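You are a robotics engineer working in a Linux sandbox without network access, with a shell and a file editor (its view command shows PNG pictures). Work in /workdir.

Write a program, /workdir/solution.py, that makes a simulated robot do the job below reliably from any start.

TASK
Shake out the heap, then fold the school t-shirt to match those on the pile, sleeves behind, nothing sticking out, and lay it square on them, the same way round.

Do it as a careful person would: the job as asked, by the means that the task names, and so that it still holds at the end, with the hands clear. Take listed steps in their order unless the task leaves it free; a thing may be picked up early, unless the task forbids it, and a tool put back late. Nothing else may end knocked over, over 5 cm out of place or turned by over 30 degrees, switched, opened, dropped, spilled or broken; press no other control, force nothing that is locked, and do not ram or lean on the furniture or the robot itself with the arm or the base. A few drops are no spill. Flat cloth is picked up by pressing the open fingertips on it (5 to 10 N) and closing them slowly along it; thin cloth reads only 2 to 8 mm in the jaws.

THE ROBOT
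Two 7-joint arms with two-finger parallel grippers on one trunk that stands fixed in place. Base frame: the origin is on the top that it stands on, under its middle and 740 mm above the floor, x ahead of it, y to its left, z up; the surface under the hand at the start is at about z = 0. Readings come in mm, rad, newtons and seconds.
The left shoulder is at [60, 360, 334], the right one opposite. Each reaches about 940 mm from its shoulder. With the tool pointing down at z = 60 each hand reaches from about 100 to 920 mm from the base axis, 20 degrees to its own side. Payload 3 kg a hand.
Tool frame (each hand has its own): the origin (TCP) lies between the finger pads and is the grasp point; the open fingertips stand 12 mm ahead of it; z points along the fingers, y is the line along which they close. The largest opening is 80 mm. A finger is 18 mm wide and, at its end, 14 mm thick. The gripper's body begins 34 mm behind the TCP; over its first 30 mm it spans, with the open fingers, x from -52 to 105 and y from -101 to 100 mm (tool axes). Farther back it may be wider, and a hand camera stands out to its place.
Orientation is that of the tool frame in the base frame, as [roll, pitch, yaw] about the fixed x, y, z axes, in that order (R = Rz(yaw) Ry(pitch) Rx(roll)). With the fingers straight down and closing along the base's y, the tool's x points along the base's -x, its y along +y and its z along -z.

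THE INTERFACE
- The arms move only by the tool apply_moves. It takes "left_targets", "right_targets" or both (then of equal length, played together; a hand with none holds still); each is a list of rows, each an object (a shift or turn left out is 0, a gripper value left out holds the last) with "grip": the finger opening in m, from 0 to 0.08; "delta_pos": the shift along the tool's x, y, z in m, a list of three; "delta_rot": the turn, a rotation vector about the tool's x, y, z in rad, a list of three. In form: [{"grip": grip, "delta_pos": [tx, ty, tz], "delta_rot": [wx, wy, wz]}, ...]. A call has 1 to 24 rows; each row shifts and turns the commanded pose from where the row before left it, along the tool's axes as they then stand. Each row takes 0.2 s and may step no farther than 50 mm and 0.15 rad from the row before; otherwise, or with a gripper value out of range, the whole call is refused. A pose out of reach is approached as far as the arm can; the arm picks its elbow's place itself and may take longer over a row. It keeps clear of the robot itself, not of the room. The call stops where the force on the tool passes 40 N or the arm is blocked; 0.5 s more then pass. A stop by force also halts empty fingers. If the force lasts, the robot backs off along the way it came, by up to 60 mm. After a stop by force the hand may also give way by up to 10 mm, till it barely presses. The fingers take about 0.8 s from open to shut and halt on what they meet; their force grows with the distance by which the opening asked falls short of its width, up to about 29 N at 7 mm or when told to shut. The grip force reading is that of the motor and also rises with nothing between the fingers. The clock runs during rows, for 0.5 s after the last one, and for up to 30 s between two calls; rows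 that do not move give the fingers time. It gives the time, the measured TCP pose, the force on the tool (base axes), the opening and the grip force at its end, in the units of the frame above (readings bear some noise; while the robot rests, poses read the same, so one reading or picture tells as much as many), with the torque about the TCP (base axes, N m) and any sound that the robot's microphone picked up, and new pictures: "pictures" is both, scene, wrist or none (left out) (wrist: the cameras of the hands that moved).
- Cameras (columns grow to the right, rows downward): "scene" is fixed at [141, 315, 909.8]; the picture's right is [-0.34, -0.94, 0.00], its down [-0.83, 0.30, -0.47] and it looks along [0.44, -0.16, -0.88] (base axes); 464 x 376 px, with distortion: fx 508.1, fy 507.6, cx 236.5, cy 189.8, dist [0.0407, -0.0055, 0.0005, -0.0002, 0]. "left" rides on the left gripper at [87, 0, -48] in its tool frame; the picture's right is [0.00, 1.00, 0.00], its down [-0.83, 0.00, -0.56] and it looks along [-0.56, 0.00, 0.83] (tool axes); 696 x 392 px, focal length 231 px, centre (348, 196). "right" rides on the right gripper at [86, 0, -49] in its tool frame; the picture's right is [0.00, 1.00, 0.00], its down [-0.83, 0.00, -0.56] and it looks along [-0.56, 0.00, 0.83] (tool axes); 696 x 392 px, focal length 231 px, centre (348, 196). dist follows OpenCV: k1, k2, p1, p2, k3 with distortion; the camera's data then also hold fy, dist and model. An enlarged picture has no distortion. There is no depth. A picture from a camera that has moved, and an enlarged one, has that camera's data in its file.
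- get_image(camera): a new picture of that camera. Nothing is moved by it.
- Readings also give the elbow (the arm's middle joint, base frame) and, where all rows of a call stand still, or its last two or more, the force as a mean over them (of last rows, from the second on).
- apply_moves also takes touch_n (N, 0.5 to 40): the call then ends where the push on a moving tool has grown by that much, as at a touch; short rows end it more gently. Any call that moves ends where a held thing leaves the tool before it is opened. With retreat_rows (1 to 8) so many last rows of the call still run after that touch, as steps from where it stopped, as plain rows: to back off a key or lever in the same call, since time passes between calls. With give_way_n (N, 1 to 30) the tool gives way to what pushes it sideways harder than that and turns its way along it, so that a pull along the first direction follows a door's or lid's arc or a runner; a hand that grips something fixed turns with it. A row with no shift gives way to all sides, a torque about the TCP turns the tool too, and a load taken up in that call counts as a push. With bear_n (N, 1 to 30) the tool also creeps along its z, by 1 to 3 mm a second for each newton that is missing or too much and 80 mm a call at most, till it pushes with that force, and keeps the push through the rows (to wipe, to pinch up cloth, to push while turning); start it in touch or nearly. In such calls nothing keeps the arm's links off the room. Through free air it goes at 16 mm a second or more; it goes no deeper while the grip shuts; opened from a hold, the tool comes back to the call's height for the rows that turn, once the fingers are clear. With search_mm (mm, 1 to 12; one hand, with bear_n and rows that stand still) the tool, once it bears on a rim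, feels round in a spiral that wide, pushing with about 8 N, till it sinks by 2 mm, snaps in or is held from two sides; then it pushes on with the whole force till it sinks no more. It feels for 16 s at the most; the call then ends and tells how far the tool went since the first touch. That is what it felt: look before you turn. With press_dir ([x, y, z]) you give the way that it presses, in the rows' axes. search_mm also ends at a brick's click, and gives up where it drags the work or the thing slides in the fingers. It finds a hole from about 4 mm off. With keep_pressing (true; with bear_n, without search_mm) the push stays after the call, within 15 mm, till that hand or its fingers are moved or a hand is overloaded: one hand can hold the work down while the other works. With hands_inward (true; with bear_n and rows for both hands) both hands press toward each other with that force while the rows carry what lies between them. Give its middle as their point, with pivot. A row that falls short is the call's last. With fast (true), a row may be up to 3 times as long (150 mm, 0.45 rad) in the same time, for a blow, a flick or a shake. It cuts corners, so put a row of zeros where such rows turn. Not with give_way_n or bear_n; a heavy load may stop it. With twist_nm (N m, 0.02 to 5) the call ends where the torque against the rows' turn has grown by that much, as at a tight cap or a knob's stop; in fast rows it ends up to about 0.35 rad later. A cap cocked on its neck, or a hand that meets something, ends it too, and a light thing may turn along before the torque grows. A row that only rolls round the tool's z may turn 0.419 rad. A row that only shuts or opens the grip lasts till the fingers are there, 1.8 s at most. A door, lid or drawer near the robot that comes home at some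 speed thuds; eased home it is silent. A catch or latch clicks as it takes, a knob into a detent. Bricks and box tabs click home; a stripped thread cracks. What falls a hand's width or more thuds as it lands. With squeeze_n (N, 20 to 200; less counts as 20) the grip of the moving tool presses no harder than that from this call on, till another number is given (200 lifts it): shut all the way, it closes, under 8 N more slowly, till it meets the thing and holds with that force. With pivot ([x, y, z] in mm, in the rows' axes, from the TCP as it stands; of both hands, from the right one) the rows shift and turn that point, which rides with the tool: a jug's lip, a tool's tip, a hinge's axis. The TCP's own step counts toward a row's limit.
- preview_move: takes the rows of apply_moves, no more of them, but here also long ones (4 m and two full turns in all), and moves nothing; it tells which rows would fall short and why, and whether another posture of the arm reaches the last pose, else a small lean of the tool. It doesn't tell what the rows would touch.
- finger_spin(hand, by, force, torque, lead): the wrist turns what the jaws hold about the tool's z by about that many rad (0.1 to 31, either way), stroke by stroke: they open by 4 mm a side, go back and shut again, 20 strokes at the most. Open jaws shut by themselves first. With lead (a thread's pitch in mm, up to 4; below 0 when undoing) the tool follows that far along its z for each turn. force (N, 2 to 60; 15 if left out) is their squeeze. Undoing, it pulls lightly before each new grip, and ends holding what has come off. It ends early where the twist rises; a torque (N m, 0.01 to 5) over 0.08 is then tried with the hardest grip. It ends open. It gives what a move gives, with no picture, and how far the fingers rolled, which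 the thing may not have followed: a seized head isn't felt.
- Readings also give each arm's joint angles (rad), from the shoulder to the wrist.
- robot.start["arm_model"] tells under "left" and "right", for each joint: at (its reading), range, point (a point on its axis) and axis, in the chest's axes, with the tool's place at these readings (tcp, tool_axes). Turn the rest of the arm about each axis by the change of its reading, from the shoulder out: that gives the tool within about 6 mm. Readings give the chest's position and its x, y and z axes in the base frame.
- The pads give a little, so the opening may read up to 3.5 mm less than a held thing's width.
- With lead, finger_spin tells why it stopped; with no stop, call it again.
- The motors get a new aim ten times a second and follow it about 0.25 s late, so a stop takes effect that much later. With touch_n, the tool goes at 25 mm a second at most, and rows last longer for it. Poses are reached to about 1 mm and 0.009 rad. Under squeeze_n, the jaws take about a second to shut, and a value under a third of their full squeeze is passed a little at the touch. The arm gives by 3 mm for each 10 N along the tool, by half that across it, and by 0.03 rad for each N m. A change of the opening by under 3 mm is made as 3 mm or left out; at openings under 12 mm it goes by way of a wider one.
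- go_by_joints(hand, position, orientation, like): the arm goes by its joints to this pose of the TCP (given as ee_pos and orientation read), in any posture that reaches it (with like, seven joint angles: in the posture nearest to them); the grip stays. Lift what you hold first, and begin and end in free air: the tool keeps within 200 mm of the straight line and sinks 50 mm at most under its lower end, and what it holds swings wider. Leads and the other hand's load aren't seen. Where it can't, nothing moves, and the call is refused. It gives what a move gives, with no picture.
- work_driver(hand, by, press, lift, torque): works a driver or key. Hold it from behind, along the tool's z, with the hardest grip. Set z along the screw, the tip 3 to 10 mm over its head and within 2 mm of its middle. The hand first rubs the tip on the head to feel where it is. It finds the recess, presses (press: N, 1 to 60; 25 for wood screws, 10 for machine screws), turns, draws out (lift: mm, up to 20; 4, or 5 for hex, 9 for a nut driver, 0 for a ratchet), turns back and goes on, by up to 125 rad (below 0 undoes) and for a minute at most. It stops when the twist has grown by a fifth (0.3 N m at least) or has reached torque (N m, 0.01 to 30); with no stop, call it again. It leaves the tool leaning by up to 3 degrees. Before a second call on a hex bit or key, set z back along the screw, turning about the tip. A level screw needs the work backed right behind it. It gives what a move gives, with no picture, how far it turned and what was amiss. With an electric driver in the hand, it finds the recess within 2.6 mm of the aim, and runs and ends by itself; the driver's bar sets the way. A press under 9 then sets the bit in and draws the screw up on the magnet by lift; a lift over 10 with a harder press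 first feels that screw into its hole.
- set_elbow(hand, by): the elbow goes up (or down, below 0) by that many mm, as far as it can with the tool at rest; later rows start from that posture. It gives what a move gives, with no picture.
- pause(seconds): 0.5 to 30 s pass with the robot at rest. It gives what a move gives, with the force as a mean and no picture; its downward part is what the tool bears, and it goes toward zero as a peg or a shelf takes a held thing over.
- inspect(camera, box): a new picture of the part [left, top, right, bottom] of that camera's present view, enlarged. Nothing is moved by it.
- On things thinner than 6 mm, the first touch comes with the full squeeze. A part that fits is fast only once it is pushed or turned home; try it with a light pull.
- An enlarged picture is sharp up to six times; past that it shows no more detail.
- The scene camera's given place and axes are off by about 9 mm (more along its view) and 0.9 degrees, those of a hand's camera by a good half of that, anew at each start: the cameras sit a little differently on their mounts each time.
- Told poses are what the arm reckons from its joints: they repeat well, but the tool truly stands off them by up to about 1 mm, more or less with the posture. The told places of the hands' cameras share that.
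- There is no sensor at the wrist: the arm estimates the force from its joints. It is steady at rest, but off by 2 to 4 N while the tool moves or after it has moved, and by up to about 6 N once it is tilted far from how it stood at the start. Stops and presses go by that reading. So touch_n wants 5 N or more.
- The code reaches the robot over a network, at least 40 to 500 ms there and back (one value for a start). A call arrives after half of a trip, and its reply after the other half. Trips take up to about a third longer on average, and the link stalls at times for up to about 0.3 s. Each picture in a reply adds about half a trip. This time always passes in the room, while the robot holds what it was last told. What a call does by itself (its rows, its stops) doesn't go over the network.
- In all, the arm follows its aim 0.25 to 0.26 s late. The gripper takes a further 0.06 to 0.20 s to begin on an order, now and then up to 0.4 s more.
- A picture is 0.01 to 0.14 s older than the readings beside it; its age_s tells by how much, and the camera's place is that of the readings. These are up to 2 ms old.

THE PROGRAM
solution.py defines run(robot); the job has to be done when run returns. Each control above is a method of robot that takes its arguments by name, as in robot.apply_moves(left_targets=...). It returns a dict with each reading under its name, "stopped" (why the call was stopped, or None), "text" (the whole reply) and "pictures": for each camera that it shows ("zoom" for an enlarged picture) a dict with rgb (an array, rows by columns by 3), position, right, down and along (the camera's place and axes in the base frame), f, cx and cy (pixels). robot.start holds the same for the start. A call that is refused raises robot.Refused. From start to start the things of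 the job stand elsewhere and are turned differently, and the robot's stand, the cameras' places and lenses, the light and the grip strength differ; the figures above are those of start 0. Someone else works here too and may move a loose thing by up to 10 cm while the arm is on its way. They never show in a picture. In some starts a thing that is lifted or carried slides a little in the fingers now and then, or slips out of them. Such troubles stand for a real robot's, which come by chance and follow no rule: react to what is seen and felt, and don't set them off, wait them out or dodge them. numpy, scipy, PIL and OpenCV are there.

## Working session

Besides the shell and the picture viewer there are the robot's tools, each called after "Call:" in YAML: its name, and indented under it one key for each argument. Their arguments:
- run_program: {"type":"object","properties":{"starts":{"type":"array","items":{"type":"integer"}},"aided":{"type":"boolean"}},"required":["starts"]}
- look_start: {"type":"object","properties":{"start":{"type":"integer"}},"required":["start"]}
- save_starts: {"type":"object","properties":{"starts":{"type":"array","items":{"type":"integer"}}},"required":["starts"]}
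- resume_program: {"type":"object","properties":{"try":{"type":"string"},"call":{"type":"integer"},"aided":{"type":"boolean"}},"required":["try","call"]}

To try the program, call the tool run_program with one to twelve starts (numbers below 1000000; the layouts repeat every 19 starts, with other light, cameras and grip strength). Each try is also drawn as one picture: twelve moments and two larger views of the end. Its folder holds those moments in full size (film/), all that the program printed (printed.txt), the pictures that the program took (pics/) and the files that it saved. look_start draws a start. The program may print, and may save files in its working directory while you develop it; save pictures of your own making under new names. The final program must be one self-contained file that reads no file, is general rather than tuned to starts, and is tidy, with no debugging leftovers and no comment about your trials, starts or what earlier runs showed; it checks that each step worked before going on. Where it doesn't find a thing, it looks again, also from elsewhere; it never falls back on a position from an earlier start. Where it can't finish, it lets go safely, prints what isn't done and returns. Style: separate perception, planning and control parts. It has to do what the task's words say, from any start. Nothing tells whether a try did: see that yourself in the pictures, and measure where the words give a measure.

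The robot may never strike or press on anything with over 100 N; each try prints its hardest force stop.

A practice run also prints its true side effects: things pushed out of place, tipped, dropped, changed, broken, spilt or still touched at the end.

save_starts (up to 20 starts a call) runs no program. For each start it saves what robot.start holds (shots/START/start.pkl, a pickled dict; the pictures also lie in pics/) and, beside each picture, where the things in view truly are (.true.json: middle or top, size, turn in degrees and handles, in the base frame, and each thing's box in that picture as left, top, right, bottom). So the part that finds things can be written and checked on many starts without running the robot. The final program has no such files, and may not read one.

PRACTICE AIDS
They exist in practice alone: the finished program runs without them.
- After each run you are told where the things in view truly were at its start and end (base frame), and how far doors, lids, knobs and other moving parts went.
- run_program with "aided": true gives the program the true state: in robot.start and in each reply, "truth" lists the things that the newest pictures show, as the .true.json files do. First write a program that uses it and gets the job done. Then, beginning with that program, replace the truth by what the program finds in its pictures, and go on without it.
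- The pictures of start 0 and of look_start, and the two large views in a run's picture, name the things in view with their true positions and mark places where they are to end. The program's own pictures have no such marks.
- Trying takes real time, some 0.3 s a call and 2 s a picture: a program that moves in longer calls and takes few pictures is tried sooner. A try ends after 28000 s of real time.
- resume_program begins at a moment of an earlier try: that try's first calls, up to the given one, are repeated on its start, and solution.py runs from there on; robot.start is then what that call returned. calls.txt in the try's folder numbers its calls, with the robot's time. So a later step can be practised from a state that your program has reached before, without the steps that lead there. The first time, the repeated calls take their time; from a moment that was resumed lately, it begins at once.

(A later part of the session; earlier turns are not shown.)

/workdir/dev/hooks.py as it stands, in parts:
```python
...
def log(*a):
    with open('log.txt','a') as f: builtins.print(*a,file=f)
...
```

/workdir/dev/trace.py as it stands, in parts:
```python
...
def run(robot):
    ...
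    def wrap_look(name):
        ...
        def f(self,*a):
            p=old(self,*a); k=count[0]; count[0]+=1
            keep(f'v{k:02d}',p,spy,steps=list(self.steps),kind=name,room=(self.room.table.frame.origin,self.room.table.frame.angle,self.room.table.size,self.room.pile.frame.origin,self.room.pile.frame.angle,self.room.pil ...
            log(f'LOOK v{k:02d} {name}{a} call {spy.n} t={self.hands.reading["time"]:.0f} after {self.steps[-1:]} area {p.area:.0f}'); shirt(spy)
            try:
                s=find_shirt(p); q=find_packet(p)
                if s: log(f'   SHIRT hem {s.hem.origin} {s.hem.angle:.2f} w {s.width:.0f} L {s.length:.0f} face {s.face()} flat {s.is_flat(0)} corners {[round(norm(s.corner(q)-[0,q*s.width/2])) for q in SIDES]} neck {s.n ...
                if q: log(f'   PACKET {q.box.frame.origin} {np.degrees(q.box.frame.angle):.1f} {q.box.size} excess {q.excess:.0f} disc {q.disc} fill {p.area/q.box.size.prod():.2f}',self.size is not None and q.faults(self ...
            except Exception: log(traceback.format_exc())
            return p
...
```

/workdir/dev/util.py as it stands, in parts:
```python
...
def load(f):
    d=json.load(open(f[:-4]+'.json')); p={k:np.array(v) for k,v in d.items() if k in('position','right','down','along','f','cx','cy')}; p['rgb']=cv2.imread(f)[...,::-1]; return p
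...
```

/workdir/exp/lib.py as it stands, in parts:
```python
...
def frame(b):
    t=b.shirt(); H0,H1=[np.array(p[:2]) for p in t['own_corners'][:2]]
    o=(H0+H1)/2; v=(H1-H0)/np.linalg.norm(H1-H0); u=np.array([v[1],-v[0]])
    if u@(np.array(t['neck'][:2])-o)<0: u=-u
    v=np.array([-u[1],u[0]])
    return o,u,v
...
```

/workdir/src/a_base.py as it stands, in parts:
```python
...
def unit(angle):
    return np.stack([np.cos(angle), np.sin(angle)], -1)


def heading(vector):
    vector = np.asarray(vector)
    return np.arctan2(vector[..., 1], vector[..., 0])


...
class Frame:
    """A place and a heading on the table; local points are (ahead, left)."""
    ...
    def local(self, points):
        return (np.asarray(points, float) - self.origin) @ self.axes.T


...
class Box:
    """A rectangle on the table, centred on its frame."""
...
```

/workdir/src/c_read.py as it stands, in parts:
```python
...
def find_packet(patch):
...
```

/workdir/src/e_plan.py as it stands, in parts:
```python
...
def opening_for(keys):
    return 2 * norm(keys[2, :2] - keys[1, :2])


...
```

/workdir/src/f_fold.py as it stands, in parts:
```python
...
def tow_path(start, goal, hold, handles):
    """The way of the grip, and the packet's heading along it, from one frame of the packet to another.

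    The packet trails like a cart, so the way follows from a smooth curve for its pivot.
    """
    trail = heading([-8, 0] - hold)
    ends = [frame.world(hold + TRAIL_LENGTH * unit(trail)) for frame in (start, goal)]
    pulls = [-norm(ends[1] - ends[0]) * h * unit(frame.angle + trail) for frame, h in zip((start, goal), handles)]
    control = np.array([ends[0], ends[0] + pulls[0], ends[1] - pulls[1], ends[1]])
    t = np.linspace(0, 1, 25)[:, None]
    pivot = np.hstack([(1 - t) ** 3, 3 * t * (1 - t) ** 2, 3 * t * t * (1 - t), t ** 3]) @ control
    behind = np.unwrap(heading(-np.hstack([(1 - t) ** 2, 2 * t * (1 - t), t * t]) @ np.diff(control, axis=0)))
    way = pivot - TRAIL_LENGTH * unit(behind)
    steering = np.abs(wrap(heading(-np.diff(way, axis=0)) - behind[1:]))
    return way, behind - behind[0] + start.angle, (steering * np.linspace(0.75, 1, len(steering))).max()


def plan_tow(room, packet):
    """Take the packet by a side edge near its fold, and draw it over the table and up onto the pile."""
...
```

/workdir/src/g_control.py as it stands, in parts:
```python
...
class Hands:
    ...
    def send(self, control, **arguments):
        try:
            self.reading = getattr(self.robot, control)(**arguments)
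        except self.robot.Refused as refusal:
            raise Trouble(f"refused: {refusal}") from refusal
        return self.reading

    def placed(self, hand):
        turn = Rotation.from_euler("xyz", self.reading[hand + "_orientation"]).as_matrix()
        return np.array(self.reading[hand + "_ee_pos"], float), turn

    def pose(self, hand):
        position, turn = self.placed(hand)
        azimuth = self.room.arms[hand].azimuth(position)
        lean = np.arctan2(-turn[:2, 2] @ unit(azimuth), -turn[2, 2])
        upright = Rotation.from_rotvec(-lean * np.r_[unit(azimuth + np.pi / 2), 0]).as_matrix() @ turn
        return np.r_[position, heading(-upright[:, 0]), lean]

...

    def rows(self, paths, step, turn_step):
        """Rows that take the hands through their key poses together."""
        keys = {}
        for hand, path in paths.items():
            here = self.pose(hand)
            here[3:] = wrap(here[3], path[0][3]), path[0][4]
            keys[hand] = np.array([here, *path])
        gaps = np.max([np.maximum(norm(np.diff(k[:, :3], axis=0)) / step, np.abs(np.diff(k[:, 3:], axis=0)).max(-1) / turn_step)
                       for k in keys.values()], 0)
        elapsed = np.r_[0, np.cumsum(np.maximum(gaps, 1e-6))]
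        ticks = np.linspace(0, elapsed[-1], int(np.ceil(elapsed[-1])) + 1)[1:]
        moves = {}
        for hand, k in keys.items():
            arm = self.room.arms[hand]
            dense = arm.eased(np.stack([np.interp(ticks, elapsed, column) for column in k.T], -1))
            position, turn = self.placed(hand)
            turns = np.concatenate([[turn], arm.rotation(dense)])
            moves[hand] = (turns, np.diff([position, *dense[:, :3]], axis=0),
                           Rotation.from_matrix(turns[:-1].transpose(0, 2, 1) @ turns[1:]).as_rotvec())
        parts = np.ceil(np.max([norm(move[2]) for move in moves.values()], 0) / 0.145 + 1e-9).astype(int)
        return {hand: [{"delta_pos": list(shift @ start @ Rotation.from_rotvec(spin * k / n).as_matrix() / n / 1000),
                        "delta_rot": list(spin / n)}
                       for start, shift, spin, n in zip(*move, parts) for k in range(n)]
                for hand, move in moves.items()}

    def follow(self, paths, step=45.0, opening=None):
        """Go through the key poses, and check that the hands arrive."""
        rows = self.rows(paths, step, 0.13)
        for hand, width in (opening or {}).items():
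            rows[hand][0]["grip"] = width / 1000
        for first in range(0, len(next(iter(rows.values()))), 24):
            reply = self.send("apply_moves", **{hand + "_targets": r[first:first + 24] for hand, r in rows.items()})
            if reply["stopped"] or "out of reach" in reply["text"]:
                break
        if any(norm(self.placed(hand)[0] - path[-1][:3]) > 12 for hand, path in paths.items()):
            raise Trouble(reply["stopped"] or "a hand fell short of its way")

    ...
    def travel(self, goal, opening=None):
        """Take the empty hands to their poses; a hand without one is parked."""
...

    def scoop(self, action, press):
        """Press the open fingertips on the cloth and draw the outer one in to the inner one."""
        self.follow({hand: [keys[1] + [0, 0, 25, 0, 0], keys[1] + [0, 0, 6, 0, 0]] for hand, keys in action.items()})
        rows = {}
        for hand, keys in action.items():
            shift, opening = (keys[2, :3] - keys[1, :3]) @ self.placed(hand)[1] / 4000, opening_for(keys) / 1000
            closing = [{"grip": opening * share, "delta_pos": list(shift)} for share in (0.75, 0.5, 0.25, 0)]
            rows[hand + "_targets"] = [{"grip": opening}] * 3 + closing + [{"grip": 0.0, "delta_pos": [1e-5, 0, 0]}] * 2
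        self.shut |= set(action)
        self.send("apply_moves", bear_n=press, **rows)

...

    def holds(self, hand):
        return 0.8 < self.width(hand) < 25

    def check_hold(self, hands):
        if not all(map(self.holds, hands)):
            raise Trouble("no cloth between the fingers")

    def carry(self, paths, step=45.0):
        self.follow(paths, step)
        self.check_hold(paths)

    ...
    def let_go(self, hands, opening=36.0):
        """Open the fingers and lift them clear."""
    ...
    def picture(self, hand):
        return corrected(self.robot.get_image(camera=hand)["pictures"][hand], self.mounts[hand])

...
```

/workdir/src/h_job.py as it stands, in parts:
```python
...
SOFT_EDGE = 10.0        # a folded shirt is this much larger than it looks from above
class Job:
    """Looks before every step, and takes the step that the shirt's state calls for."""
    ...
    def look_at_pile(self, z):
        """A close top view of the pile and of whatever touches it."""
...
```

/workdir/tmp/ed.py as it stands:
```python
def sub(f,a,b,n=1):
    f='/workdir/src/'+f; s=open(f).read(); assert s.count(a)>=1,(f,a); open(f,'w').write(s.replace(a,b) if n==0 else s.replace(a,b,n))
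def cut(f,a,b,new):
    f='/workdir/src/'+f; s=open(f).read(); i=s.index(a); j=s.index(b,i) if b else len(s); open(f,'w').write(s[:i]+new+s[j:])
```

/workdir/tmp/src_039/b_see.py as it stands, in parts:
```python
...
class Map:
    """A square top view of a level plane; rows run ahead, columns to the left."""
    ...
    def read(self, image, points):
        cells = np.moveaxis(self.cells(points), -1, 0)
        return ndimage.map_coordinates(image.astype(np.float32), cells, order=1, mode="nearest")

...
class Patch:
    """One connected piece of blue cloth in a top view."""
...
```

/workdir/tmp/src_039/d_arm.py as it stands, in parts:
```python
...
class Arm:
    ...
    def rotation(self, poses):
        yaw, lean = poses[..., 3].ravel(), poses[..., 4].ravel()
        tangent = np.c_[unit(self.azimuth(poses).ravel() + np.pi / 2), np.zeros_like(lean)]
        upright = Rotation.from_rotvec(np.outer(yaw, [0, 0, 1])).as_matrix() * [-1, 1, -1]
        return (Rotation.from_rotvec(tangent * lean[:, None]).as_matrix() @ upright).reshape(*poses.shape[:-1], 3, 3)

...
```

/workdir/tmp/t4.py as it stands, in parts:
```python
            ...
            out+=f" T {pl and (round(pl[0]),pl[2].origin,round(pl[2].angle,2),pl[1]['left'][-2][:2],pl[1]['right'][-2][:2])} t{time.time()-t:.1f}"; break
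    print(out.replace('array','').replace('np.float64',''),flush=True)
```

```bash
cd /workdir; for k in 5 7 2; do echo == $k; grep -B6 -A3 "PRINT Looking again: \(a hand\|stopped\)" runs/040_start$k/log.txt | cut -c1-330 | sed 's/np.float64//g; s/array//g' ; done; echo; for k in 3 4 13 10; do echo == $k; grep -A3 "LOOK v0[45]" runs/040_start$k/log.txt | grep -v "shirt \[" | cut -c1-200; done
```

```text
== 5
#79 apply  t=203/962 l:[218 -42  22] F[1 0 0] w35.9 q r:[543 -54  23] F[1 0 2] w36.3 q 
#80 apply  t=205/978 l:[218 -42 130] F[ 0  0 -2] w35.9 q[ 0.2  0.1  1.   2.6 -0.2  0.5 -2.3] r:[543 -54 130] F[0 0 0] w36.3 q 
#81 apply  t=206/980 l:[218 -42 180] F[ 1  2 -1] w35.9 q[ 0.2 -0.2  1.1  2.6  0.2  0.6 -2.6] 
#82 go_by ['hand'] t=209/984 l:[218 -42 180] F[0 1 1] w35.9 q 
#83 apply  t=211/988 l:[316  26 215] F[0 0 0] w80.1 q[ 0.9 -0.2 -0.   2.6 -0.   0.7 -2. ] r:[543 -54 130] F[0 0 2] w79.9 q[ 0.6  0.4 -0.   2.1 -0.   0.6 -2.6]  left hand out of reach, approached as far as the arm can: row 6 (row 6: the arm would meet the other arm; short by 25.0 mm and 0.122 rad)
#84 apply  t=212/992 l:[316  26 215] F[0 0 0] w80.1 q[ 0.9 -0.2 -0.   2.6 -0.   0.7 -2. ] r:[543 -54 130] F[0 0 1] w79.9 q[ 0.6  0.4  0.   2.1  0.   0.6 -2.6]  left hand out of reach, approached as far as the arm can: row 1 (row 1: the arm would meet the other arm; short by 25.0 mm and 0.122 rad)
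PRINT Looking again: a hand fell short of its way
#85 apply  t=213/994 l:[316  26 215] F[0 0 0] w49.9 q r:[543 -54 130] F[ 0 -1  1] w49.9 q 
#86 apply  t=219/1002 l:[420 499 375] F[0 0 0] w80.1 q r:[ 433 -337  386] F[-1  2  1] w79.9 q 
#87 apply  t=221/1005 l:[350 605 417] F[ 1 -1  0] w80.1 q r:[ 382 -383  442] F[0 0 0] w79.9 q 
== 7
#90 apply  t=201/824 l:[190   1 130] F[ 0  0 -2] w35.7 q r:[518   7 131] F[ 1 -1 -2] w36.0 q[ 2.6 -1.2 -1.8  2.  -1.3  1.2 -1.8] 
#91 apply  t=202/826 r:[518   6 180] F[ 0 -1  0] w36.0 q[ 2.6 -1.1 -1.7  2.  -1.2  1.3 -1.8] 
#92 go_by ['hand'] t=206/832 r:[518   6 179] F[ 0 -1  1] w36.0 q 
#93 apply  t=209/838 l:[286  55 208] F[-1  0 -2] w80.0 q[ 1.1 -0.3 -0.2  2.8 -0.1  0.7  0.5] r:[490  15 224] F[1 0 0] w79.8 q[-0.3  0.5  1.1  2.  -0.5  1.  -1.7]  left hand out of reach, approached as far as the arm can: row 4 (row 4: the arm would meet the other arm; short by 15.0 mm and 0.035 rad)
#94 go_by ['hand'] t=211/840 r:[490  16 224] F[ 0 -2 -1] w79.8 q 
#95 apply  t=212/842 l:[287  56 208] F[-1  0 -1] w80.0 q[ 1.1 -0.3 -0.2  2.8 -0.1  0.7  0.5] r:[490  15 224] F[ 0 -2 -1] w79.8 q[ 0.7  0.2  0.   2.  -0.   0.9 -2.1]  left hand out of reach, approached as far as the arm can: row 1 (row 1: the arm would meet the other arm; short by 42.0 mm and 0.07 rad)
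PRINT Looking again: a hand fell short of its way
#96 apply  t=213/844 l:[287  56 208] F[-1  0 -1] w49.9 q r:[490  15 224] F[ 1 -1  1] w49.6 q 
#97 apply  t=218/849 l:[350 606 420] F[ 1  1 -2] w80.0 q r:[ 354 -309  440] F[0 0 1] w79.8 q 
LOOK v07 look_at_pile(45.0,) call 99 t=218 after ['fold'] area 36364
--
   shirt [[526.0, -212.0, 9.0], [375.0, -55.0, 2.0], [549.0, 188.0, 5.0], [370.0, 10.0, 11.0]] neck [526.0, 214.0, 2.0] open 0.47 top 41.0 c [522.0, 29.0, 11.0] [('top', [307.0, -320.0], None), ('low', [307.0, -313.0], None)]
#119 apply  t=272/1038 l:[ 562 -221  308] F[-1  0  0] w40.0 q r:[ 351 -604  418] F[ 0 -1  0] w80.0 q 
#120 apply  t=274/1044 l:[ 563 -221  131] F[0 0 0] w40.0 q r:[ 351 -604  418] F[ 0 -1  0] w80.0 q 
#121 apply  t=275/1048 l:[ 563 -220   21] F[ 0  0 -1] w40.0 q 
#122 apply ['bear_n'] t=277/1068 l:[ 560 -202   15] F[ 1 -2  6] w3.2 q 
#123 apply  t=281/1104 l:[459  96 482] F[ 0 -1  0] w3.2 q stopped in row 16 (left hand): the force on the tool passed its limit at 40 N (the readings are from after the stop); the commanded pose is now the me
PRINT Looking again: stopped in row 16 (left hand): the force on the tool passed its limit at 40 N (the readings are from after the stop); the commanded pose is now the measured one
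#124 apply  t=284/1130 l:[460  97  47] F[0 0 2] w2.9 q 
#125 apply  t=285/1145 l:[459  97  46] F[0 0 1] w49.9 q r:[ 351 -604  418] F[-1  0  0] w49.9 q 
#126 apply  t=286/1157 l:[460  98 130] F[ 1  1 -1] w50.2 q 
== 2
#133 apply  t=274/1217 l:[211 145  25] F[ 1 -3  0] w0.0 q 
#134 apply  t=275/1224 l:[211 145  25] F[ 1 -3  0] w44.3 q 
#135 apply  t=276/1232 l:[212 145 130] F[ 0 -4 -1] w44.3 q 
#136 apply  t=278/1239 l:[199 143  25] F[-2 -2  1] w44.3 q 
#137 apply ['bear_n'] t=280/1250 l:[211 145  20] F[ 0 -3  3] w2.1 q stopped in row 7 (left hand): the arm was blocked (arm near the other arm); the commanded pose is now the measured one
#138 apply  t=282/1266 l:[440 171 140] F[ 0 -3  1] w2.1 q[ 1.4 -0.  -0.9  2.7 -0.   0.3 -1. ] r:[484  31 110] F[0 1 2] w3.8 q[ 1.3  0.5 -0.6  2.2  0.5  0.5 -1.3]  left hand out of reach, approached as far as the arm can: row 11 (row 11: the arm would meet the other arm; short by 41.0 mm and 0.0 rad)
PRINT Looking again: a hand fell short of its way
#139 apply  t=286/1283 l:[440 171  45] F[ 0 -3  1] w2.1 q[ 2.3 -0.8 -2.1  2.5 -1.5  0.6  0. ] r:[484  31  45] F[-1  2  2] w3.8 q 
#140 apply  t=287/1292 l:[440 171  45] F[ 0 -2  1] w49.8 q[ 2.3 -0.8 -2.1  2.5 -1.5  0.6  0. ] r:[484  31  45] F[-2  1  0] w49.9 q 
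#141 apply  t=288/1298 l:[440 171 131] F[ 1 -1  1] w49.8 q[ 2.  -0.6 -1.7  2.6 -1.2  0.7 -0.2] r:[484  31 130] F[ 0  3 -2] w49.9 q 

== 3
LOOK v04 look(6,) call 60 t=126 after ['sleeves'] area 101534
   SHIRT hem [592.6  18.2] 0.00 w 313 L 355 face 0 flat False corners [7, 10] neck 0 sleeves [-331.7  175.8] [-348.5 -186.6]
   STEP hem [526.7  45. ] 0.0 {'left': array([564.7, 152.4,  15. ,   6. ,   0. ]), 'right': array([ 564.2, -110.9,   15. ,    0.3,    0. ])}
--
LOOK v05 look(6,) call 72 t=155 after ['hem'] area 137147
   SHIRT hem [531.2  54.1] 0.07 w 311 L 429 face -1 flat True corners [13, 6] neck 12 sleeves [-307.8  248.7] [-356.5 -175.6]
   LINE 1 [88.5 88.5] edges [147.6 151.9 155.4 158.6 161.  162.4 216.2 240.6 235.5 169.5] [151.3 152.9 155.2 156.9 157.  156.6 156.9 182.  175.8 175.6]
== 4
LOOK v04 look(6,) call 58 t=111 after ['sleeves'] area 103972
   SHIRT hem [591.1  42.1] 0.04 w 311 L 352 face 0 flat False corners [3, 17] neck 0 sleeves [-323.4  184.8] [-335.  -184.4]
   STEP hem [531.7  60. ] 0.0 {'left': array([561.4, 174.2,  15. ,   5.8,   0. ]), 'right': array([570.6, -76.7,  15. ,   0.3,   0. ])}
--
LOOK v05 look(6,) call 71 t=145 after ['hem'] area 125649
   SHIRT hem [544.4  56.5] 0.05 w 301 L 414 face -1 flat False corners [13, 19] neck -20 sleeves [-325.4  195.1] [-323.9 -188.5]
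   plan_spread 0.5s None
== 13
LOOK v04 look(6,) call 60 t=120 after ['sleeves'] area 96957
   SHIRT hem [ 441.5 -157.4] -1.53 w 280 L 361 face 0 flat False corners [8, 31] neck 0 sleeves [-307.2  156.3] [-345.4 -177.9]
   plan_spread 0.1s (array([262.2,   0. ]), np.float64(3.14))
--
LOOK v05 look(6,) call 73 t=152 after ['sleeves'] area 119022
   SHIRT hem [390.2 194.7] 1.76 w 310 L 417 face -1 flat False corners [12, 3] neck -7 sleeves [-332.2  204. ] [-375.   -92.6]
   STEP hem [541.7  45. ] 0.0 {'left': array([274.3, 144.4,  15. ,   7.3,   0. ]), 'right': array([522.8, 197.3,  15. ,   2.5,   0. ])}
== 10
LOOK v04 look(6,) call 64 t=149 after ['sleeves'] area 100228
   SHIRT hem [592.   23.5] 0.03 w 311 L 353 face 0 flat False corners [3, 6] neck 0 sleeves [-324.8  181.9] [-350.1 -164. ]
   STEP hem [561.3 143.5] 0.3 {'left': array([563.6, 156.4,  15. ,   5.5,   0. ]), 'right': array([ 571.1, -106.6,   15. ,    0.8,    0. ])}
--
LOOK v05 look(6,) call 76 t=180 after ['hem'] area 130631
   SHIRT hem [583.  145.9] 0.29 w 314 L 419 face -1 flat False corners [10, 16] neck 2 sleeves [-280.2  213. ] [-339.4 -176.2]
   LINE 1 [87.9 87.9] edges [155.9 156.5 156.1 156.5 157.  158.7 192.1 214.3 190.8 152.5] [145.5 155.4 156.3 156.9 157.9 158.5 183.1 198.  186.5 172.3]
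```

```bash
cd /workdir; ls runs | tr '\n' ' '; echo; ls exp; for d in runs/032*; do echo $d; ls $d; tail -25 $d/log.txt | cut -c1-250; done
```

```text
002_start1 003_start0 004_start1 004_start10 004_start11 004_start13 004_start17 004_start2 004_start3 004_start5 004_start8 005_start0 006_start0 006_start13 006_start5 006_start8 007_start0 007_start1 007_start11 007_start12 007_start14 007_start16 007_start5 007_start9 008_start0 008_start14 008_start5 008_start9 009_start0 010_start2 011_start0 012_start0 013_start0 014_start0 014_start14 014_start16 014_start18 014_start19 014_start33 014_start35 014_start37 015_start35 016_start35 017_start35 018_start35 019_start35 020_start35 021_start35 022_start35 023_start35 024_start35 025_start0 025_start10 025_start12 025_start13 025_start2 025_start3 025_start4 025_start5 025_start6 025_start7 025_start8 025_start9 026_start35 027_start35 028_start35 029_start35 030_start35 031_start35 032_start35 033_start1 034_start11 035_start17 036_start17 037_start0 037_start10 037_start12 037_start13 037_start2 037_start3 037_start4 037_start5 037_start6 037_start7 037_start8 037_start9 038_start0 038_start10 038_start12 038_start13 038_start2 038_start3 038_start4 038_start5 038_start6 038_start7 038_start8 038_start9 039_start0 039_start10 039_start12 039_start13 039_start2 039_start3 039_start4 039_start5 039_start6 039_start7 039_start8 039_start9 040_start0 040_start10 040_start12 040_start13 040_start2 040_start3 040_start4 040_start5 040_start6 040_start7 040_start8 040_start9 
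e1.py
e10.py
e11.py
e12.py
e13.py
e14.py
e15.py
e16.py
e17.py
e18.py
e19.py
e2.py
e20.py
e21.py
e3.py
e4.py
e40.py
e5.py
e6.py
e7.py
e8.py
e9.py
kin.py
lib.py
runs/032_start35
calls.txt
film
film.png
log.txt
o5.png
pics
printed.txt
solution.py
 [ 421.7 -322.2   84.8   24.     0. ]
 [ 416.5 -344.5  107.8   23.7    0. ]
 [ 410.  -366.5  125.    23.     0. ]
 [ 402.1 -388.   125.    22.     0. ]
 [ 392.6 -408.9  125.    20.5    0. ]
 [ 381.3 -429.   125.    18.6    0. ]
 [ 368.1 -448.   125.    16.2    0. ]
 [ 352.9 -465.8  125.    13.4    0. ]
 [ 335.5 -482.1  125.    10.2    0. ]
 [ 316.1 -496.6  125.     6.5    0. ]
 [ 294.6 -509.1  112.7    2.4    0. ]
 [ 271.3 -519.3   95.6   -2.2    0. ]
 [ 246.3 -527.1   78.    -7.     0. ]]
#4 apply  t=137/42 r:[ 421 -322   82] F[2 0 0] w3.6 q3,5=-0.2,0.0 
   shirt [[439.0, -177.0, 2.0], [457.0, -287.0, 17.0], [509.0, -240.0, 3.0], [460.0, -168.0, 1.0]] neck [550.0, -201.0, 2.0] open 0.3 top 86.0 c [434.0, -241.0, 21.0] [('top', [315.0, -460.0], None), ('low', [313.0, -463.0], None)]
#6 apply  t=139/59 r:[ 382 -429  125] F[1 1 0] w3.6 q3,5=-0.3,-0.1 
   shirt [[416.0, -296.0, 2.0], [435.0, -393.0, 54.0], [457.0, -351.0, 5.0], [437.0, -288.0, 1.0]] neck [511.0, -341.0, 2.0] open 0.26 top 129.0 c [404.0, -356.0, 40.0] [('top', [315.0, -460.0], None), ('low', [313.0, -463.0], None)]
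#8 apply  t=140/73 r:[ 335 -482  125] F[2 0 0] w3.6 q3,5=-0.4,-0.2 
   shirt [[403.0, -346.0, 14.0], [402.0, -440.0, 76.0], [431.0, -395.0, 38.0], [421.0, -352.0, 3.0]] neck [461.0, -412.0, 2.0] open 0.25 top 130.0 c [377.0, -399.0, 58.0] [('top', [315.0, -460.0], None), ('low', [313.0, -463.0], None)]
#10 apply  t=142/91 r:[ 245 -527   79] F[1 1 1] w3.6 q3,5=-0.6,-0.1 
   shirt [[363.0, -376.0, 50.0], [322.0, -496.0, 69.0], [375.0, -454.0, 54.0], [387.0, -373.0, 47.0]] neck [432.0, -475.0, 48.0] open 0.31 top 89.0 c [316.0, -445.0, 63.0] [('top', [315.0, -460.0], None), ('low', [313.0, -463.0], None)]
#12 apply  t=144/104 r:[ 246 -527   79] F[1 0 0] w49.6 q3,5=-0.6,-0.1 
#13 apply  t=146/112 r:[ 247 -527  130] F[1 0 1] w49.6 q3,5=-0.5,-0.2 
#14 apply  t=149/115 r:[ 430 -482  400] F[0 0 1] w79.7 q3,5=-0.3,-0.0 
   shirt [[363.0, -376.0, 49.0], [323.0, -494.0, 70.0], [375.0, -454.0, 54.0], [387.0, -373.0, 47.0]] neck [432.0, -474.0, 47.0] open 0.31 top 89.0 c [316.0, -443.0, 63.0] [('top', [315.0, -460.0], None), ('low', [313.0, -463.0], None)]
```

```bash
cd /workdir; cp runs/032_start35/o5.png tmp/m1.png; head -30 runs/032_start35/log.txt | cut -c1-250; ls runs/040_start12/pics | tail -5; ls runs/040_start12/film; sed -n 1,200p exp/e18.py | head -80
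```

```text
#1 apply  t=130/5 l:[376 513 399] F[0 0 0] w79.8 q3,5=0.3,0.2 r:[436 -85 131] F[2 0 1] w55.7 q3,5=-0.2,0.1 
#2 apply  t=131/8 r:[434 -87  31] F[1 0 0] w55.7 q3,5=-0.2,0.2 
#3 apply ['bear_n'] t=134/23 r:[435 -58  20] F[ 3 -3 10] w3.6 q3,5=-0.2,0.2 
   shirt [[518.0, 58.0, 2.0], [481.0, -35.0, 15.0], [548.0, -32.0, 3.0], [541.0, 56.0, 1.0]] neck [608.0, -12.0, 2.0] open 0.29 top 41.0 c [483.0, 8.0, 13.0] [('top', [315.0, -460.0], None), ('low', [313.0, -463.0], None)]
[[ 434.5  -63.2   34.     1.1    0. ]
 [ 433.6  -88.4   34.     5.3    0. ]
 [ 433.3 -113.1   34.     9.1    0. ]
 [ 433.5 -137.3   34.    12.4    0. ]
 [ 433.6 -161.    34.    15.3    0. ]
 [ 433.6 -184.5   34.    17.8    0. ]
 [ 433.3 -207.8   34.    19.8    0. ]
 [ 432.5 -230.9   34.    21.5    0. ]
 [ 431.  -253.9   34.    22.7    0. ]
 [ 428.8 -276.8   38.4   23.5    0. ]
 [ 425.7 -299.6   61.6   23.9    0. ]
 [ 421.7 -322.2   84.8   24.     0. ]
 [ 416.5 -344.5  107.8   23.7    0. ]
 [ 410.  -366.5  125.    23.     0. ]
 [ 402.1 -388.   125.    22.     0. ]
 [ 392.6 -408.9  125.    20.5    0. ]
 [ 381.3 -429.   125.    18.6    0. ]
 [ 368.1 -448.   125.    16.2    0. ]
 [ 352.9 -465.8  125.    13.4    0. ]
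 [ 335.5 -482.1  125.    10.2    0. ]
 [ 316.1 -496.6  125.     6.5    0. ]
 [ 294.6 -509.1  112.7    2.4    0. ]
 [ 271.3 -519.3   95.6   -2.2    0. ]
 [ 246.3 -527.1   78.    -7.     0. ]]
#4 apply  t=137/42 r:[ 421 -322   82] F[2 0 0] w3.6 q3,5=-0.2,0.0 
   shirt [[439.0, -177.0, 2.0], [457.0, -287.0, 17.0], [509.0, -240.0, 3.0], [460.0, -168.0, 1.0]] neck [550.0, -201.0, 2.0] open 0.3 top 86.0 c [434.0, -241.0, 21.0] [('top', [315.0, -460.0], None), ('low', [313.0, -463.0], None)]
150_zoom.png
160_right.json
160_right.png
161_zoom.json
161_zoom.png
00_0s.png
01_18s.png
02_46s.png
03_68s.png
04_86s.png
05_103s.png
06_115s.png
07_139s.png
08_168s.png
09_204s.png
10_253s.png
11_289s.png
def tow(start,goal,g,trail,L=170,n=24):
    # start, goal: frames of the packet; g: grip in packet frame; trail: heading from the grip to the friction centre
    rear=[f.world(g+L*unit(trail)) for f in (start,goal)]; d=norm(rear[1]-rear[0]); v=[-d*unit(f.angle+trail) for f in (start,goal)]
    t=np.linspace(0,1,n)[:,None]; c=[rear[0],rear[0]+v[0]/3,rear[1]-v[1]/3,rear[1]]
    p=(1-t)**3*c[0]+3*(1-t)**2*t*c[1]+3*(1-t)*t*t*c[2]+t**3*c[3]; dp=(1-t)**2*(c[1]-c[0])+2*t*(1-t)*(c[2]-c[1])+t*t*(c[3]-c[2])
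    a=heading(-dp); return p-L*unit(a),wrap(a-trail)
def run(robot):
    spy=resumed(robot); job=Job(spy); room=job.room; H=job.hands
    room.table=Box.between(Frame(np.zeros(2),0.),[-90,-690],[700,510]); room.pile=pile=Box(Frame(np.array([315,-460.]),np.radians(-7)),np.array([215,180.]))
    F=Frame(np.array([383+110,13.]),0.02); g=np.array([-110+50,-100+25.])
    keys=np.array([pose(F.world([g[0],-100+2]),HOVER,0),pose(F.world([g[0],-100+2]),TOUCH+10,0),pose(F.world([g[0],-100+30]),TOUCH,0)])
    H.pinch({'right':keys},8); shirt(spy)
    p,a=tow(F,pile.frame,g,heading(np.array([-8,0])-g))
    left=np.r_[np.cumsum(norm(np.diff(p,axis=0))[::-1])[::-1],0]; away=pile.distance(p)
    z=np.minimum(np.interp(away,[20,110],[125,34]),np.interp(left,[0,70],[78,125]))
    path=[pose(*k) for k in zip(p,z,a)]; log(np.array(path)*[1,1,1,57.3,1])
    for part in (path[:12],path[12:17],path[17:20],path[20:]):
        H.carry({'right':part},25); H.picture('right'); shirt(spy)
    H.let_go(['right'],50)
    H.follow({'right':[pose((430,-480),400,-0.2,0.5)]},opening={'right':80})
    snap('o5',H.picture('right'),(315,-460),200,62,0.7); shirt(spy)
```

View /workdir/tmp/m1.png

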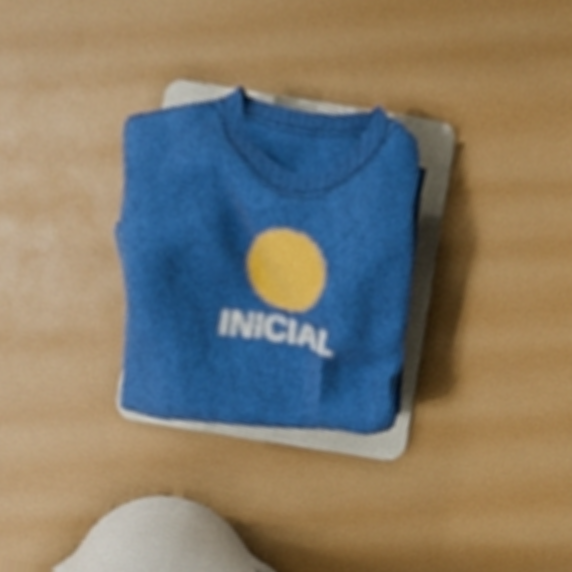

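```bash
cd /workdir; for k in 0 6 12 13; do grep -A2 "look(18" runs/040_start$k/log.txt | cut -c1-190;  grep -A1 "look_at_pile(62" runs/040_start$k/log.txt | cut -c1-250; done
python3 - <<'E'
exec(open('/workdir/tmp/ed.py').read())
f='g_control.py'
sub(f,'''    def rows(self, paths, step, turn_step):
        """Rows that take the hands through their key poses together."""''','''    def rows(self, paths, step, tilts, turn_step=0.13):
        """Rows that take the hands through their key poses together, each tilted by its rotation vector."""''')
sub(f,"turns = np.concatenate([[turn], arm.rotation(dense)])","turns = np.concatenate([[turn], Rotation.from_rotvec(tilts.get(hand, [0, 0, 0])).as_matrix() @ arm.rotation(dense)])")
sub(f,"def follow(self, paths, step=45.0, opening=None):","def follow(self, paths, step=45.0, opening=None, tilts=None):")
sub(f,"self.rows(paths, step, 0.13)","self.rows(paths, step, tilts or {})")
cut(f,"    def scoop","    def holds",'''    def scoop(self, action, press, tilt):
        """Press the open fingertips on the cloth and draw the outer one in to the inner one.

        The tilt lets the outer finger reach the table while the inner one stands on thick cloth.
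        """
        inwards = {hand: unit(heading(keys[2] - keys[1])) for hand, keys in action.items()}
        self.follow({hand: [keys[1] + [0, 0, 25, 0, 0], keys[1] + [0, 0, 6, 0, 0]] for hand, keys in action.items()},
                    tilts={hand: [tilt * y, -tilt * x, 0] for hand, (x, y) in inwards.items()})
        rows = {}
        for hand, keys in action.items():
            opening = opening_for(keys) / 1000
            shift = [0, np.sign(inwards[hand] @ self.placed(hand)[1][:2, 1]) * opening / 8, 0]
            closing = [{"grip": opening * share, "delta_pos": shift} for share in (0.75, 0.5, 0.25, 0)]
            rows[hand + "_targets"] = [{"grip": opening}] * 3 + closing + [{"grip": 0.0, "delta_pos": [1e-5, 0, 0]}] * 2
        self.shut |= set(action)
        self.send("apply_moves", bear_n=press, **rows)

    def pinch(self, action, press=6.5, tilt=0.0):
        """Take hold of the cloth; a hand that comes up empty tries once more, a little farther in."""
        self.travel({hand: keys[0] for hand, keys in action.items()}, {hand: opening_for(keys) for hand, keys in action.items()})
        self.scoop(action, press, tilt)
        again = {hand: keys + 0.4 * (keys[2] - keys[1]) for hand, keys in action.items() if not self.holds(hand)}
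        if again:
            self.follow({hand: [self.pose(hand) + [0, 0, 8, 0, 0]] for hand in again})
            self.let_go(again, max(map(opening_for, again.values())))
            self.scoop(again, press, tilt)
        self.check_hold(action)

''')
E
cat >> dev/hooks.py <<'E'
def job_from(spy,folder,view):
    d=pickle.load(open(f'/workdir/runs/{folder}/{view}.pkl','rb')); r=d['room']; job=Job(spy)
    job.room.table=Box(Frame(r[0],r[1]),r[2]); job.room.pile=Box(Frame(r[3],r[4]),r[5]); job.size=r[5]+SOFT_EDGE; job.steps=list(d['steps'])
    n=d['rgb'].shape[0]; p=Patch(Map(Frame(d['origin'],0.0),d['half'],d['step']),d['rgb'].astype('f4'),np.unpackbits(d['mask'])[:n*n].reshape(n,n).astype(bool),True)
    job.where=p.centre; job.place=Frame(np.array([570.,0]),0.); spy.truth.update(d['truth']); job.hands.mounts.update(d.get('mounts',{})); return job,p
def local_truth(spy,frame,tag):
    t=spy.truth['shirt']; P=np.array(t['own_corners']+[t['neck'],t['centre']],float)
    log('  ',tag,*[f"{n}{np.round(np.r_[frame.local(q[:2]),q[2]]).astype(int)}" for n,q in zip(('H0','H1','S2','S3','N','C'),P)],'top',t['top_z'])
E
sed -i 's/kind=name,room=/kind=name,mounts=self.hands.mounts,room=/' dev/trace.py
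cat > exp/e41.py <<'E'
def main(spy):
    log('WALL',time.time())
    folder={267:'040_start12',262:'040_start6'}[round(spy.start['time'])]
    job,p=job_from(spy,folder,'v10'); H=job.hands
    box=find_packet(p).box; local_truth(spy,box.frame,'before')
    plan=plan_tow(job.room,box); (hand,keys),=plan[1].items(); log(np.array(keys)*[1,1,1,57.3,1])
    H.pinch(plan[1],8.0,0.15)
    for a,b in ((3,15),(15,20),(20,24),(24,-1)):
        H.carry({hand:keys[a:b]},25); H.picture(hand); local_truth(spy,job.room.pile.frame,'way')
    H.let_go([hand],50); job.look_at_pile(62); local_truth(spy,job.room.pile.frame,'after')
    log('WALL',time.time())
E
sed -i 's/trail = heading(\[-8, 0\] - hold)/trail = heading([12, 0] - hold)/' src/f_fold.py
./mk.sh dev/hooks.py dev/trace.py exp/e41.py; sed -n 118,122p runs/040_start12/calls.txt | cut -c1-150;  sed -n 114,118p runs/040_start6/calls.txt | cut -c1-150
```

```text
LOOK v10 look(18,) call 117 t=290 after ['fold'] area 35015
   shirt [[576.0, 44.0, 15.0], [567.0, -30.0, 16.0], [507.0, -83.0, 17.0], [507.0, 39.0, 17.0]] neck [539.0, -16.0, 41.0] open 0.25 top 65.0 c [488.0, -3.0, 15.0] [('top', [316.0, -461.0], N
   PACKET [488.7   4.3] 2.8 [193.8 183.3] excess 1 disc [ -2.4 -14.4] fill 0.99 ['length']
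LOOK v11 look_at_pile(62.0,) call 126 t=310 after ['stack'] area 42788
   shirt [[418.0, -352.0, 34.0], [416.0, -439.0, 62.0], [363.0, -493.0, 63.0], [345.0, -371.0, 63.0]] neck [420.0, -467.0, 76.0] open 0.27 top 90.0 c [325.0, -429.0, 60.0] [('top', [316.0, -461.0], None), ('low', [315.0, -463.0], None)]
LOOK v10 look(18,) call 116 t=262 after ['fold'] area 37885
   shirt [[576.0, 49.0, 12.0], [558.0, -21.0, 14.0], [536.0, -5.0, 21.0], [439.0, 10.0, 5.0]] neck [584.0, 38.0, 21.0] open 0.27 top 49.0 c [474.0, 5.0, 16.0] [('top', [353.0, -395.0], None)
   PACKET [483.7  12.9] 13.0 [213.7 189.4] excess 3 disc [-13.3   1.2] fill 0.94 []
LOOK v11 look_at_pile(62.0,) call 125 t=280 after ['stack'] area 39904
   shirt [[434.0, -301.0, 63.0], [408.0, -381.0, 72.0], [383.0, -355.0, 58.0], [310.0, -361.0, 55.0]] neck [434.0, -347.0, 57.0] open 0.27 top 91.0 c [336.0, -374.0, 62.0] [('top', [352.0, -396.0], None), ('low', [351.0, -387.0], None)]
LOOK v10 look(18,) call 120 t=267 after ['fold'] area 38302
   shirt [[556.0, 40.0, 11.0], [537.0, -24.0, 15.0], [510.0, -96.0, 8.0], [492.0, -43.0, 17.0]] neck [581.0, 3.0, 2.0] open 0.27 top 41.0 c [467.0, -8.0, 13.0] [('top', [302.0, -493.0], None
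   PACKET [476.    0.9] 3.1 [217.5 180.2] excess 8 disc [-5.6  0. ] fill 0.98 []
LOOK v11 look_at_pile(62.0,) call 130 t=286 after ['stack'] area 41441
   shirt [[421.0, -407.0, 52.0], [397.0, -494.0, 67.0], [371.0, -553.0, 52.0], [360.0, -508.0, 60.0]] neck [407.0, -510.0, 65.0] open 0.27 top 90.0 c [314.0, -477.0, 60.0] [('top', [302.0, -493.0], None), ('low', [301.0, -494.0], None)]
LOOK v11 look(18,) call 130 t=278 after ['fold'] area 37577
   shirt [[567.0, 125.0, 13.0], [539.0, -8.0, 15.0], [447.0, -48.0, 2.0], [442.0, 156.0, 28.0]] neck [575.0, 35.0, 2.0] open 0.27 top 44.0 c [462.0, 57.0, 15.0] [('top', [300.0, -346.0], Non
   PACKET [476.4  60.8] 1.5 [209.  189.6] excess 10 disc [-13.2 -23.2] fill 0.95 ['print off centre']
LOOK v12 look_at_pile(62.0,) call 139 t=295 after ['stack'] area 43238
   shirt [[422.0, -237.0, 13.0], [420.0, -355.0, 67.0], [336.0, -405.0, 51.0], [305.0, -205.0, 21.0]] neck [384.0, -389.0, 54.0] open 0.3 top 87.0 c [313.0, -317.0, 57.0] [('top', [299.0, -346.0], None), ('low', [298.0, -344.0], None)]
118 267.4 s apply_moves
119 267.4 s get_image
120 267.7 s inspect
121 271.2 s apply_moves
122 272.4 s apply_moves
114 262.4 s apply_moves
115 262.5 s get_image
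116 263.0 s inspect
117 266.6 s apply_moves
118 267.8 s apply_moves
```

```bash
cd /workdir; ls; wc -l src/*.py dev/*.py; cat mk.sh; cat exp/e41.py
```

```text
__pycache__
cat.py
dev
exp
grid.py
mk.sh
mont.py
pics
runs
shots
solution.py
src
start0
tmp
   78 src/a_base.py
  211 src/b_see.py
  165 src/c_read.py
  239 src/d_arm.py
  180 src/e_plan.py
  136 src/f_fold.py
  184 src/g_control.py
  295 src/h_job.py
   42 dev/collect.py
   18 dev/fake.py
   48 dev/hooks.py
   12 dev/rows.py
   10 dev/seq.py
   37 dev/trace.py
   16 dev/util.py
   19 dev/views.py
   16 dev/vlib.py
 1706 total
#!/bin/bash
cat /workdir/src/*.py "$@" > /workdir/solution.py; python3 -m py_compile /workdir/solution.py
def main(spy):
    log('WALL',time.time())
    folder={267:'040_start12',262:'040_start6'}[round(spy.start['time'])]
    job,p=job_from(spy,folder,'v10'); H=job.hands
    box=find_packet(p).box; local_truth(spy,box.frame,'before')
    plan=plan_tow(job.room,box); (hand,keys),=plan[1].items(); log(np.array(keys)*[1,1,1,57.3,1])
    H.pinch(plan[1],8.0,0.15)
    for a,b in ((3,15),(15,20),(20,24),(24,-1)):
        H.carry({hand:keys[a:b]},25); H.picture(hand); local_truth(spy,job.room.pile.frame,'way')
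    H.let_go([hand],50); job.look_at_pile(62); local_truth(spy,job.room.pile.frame,'after')
    log('WALL',time.time())
```

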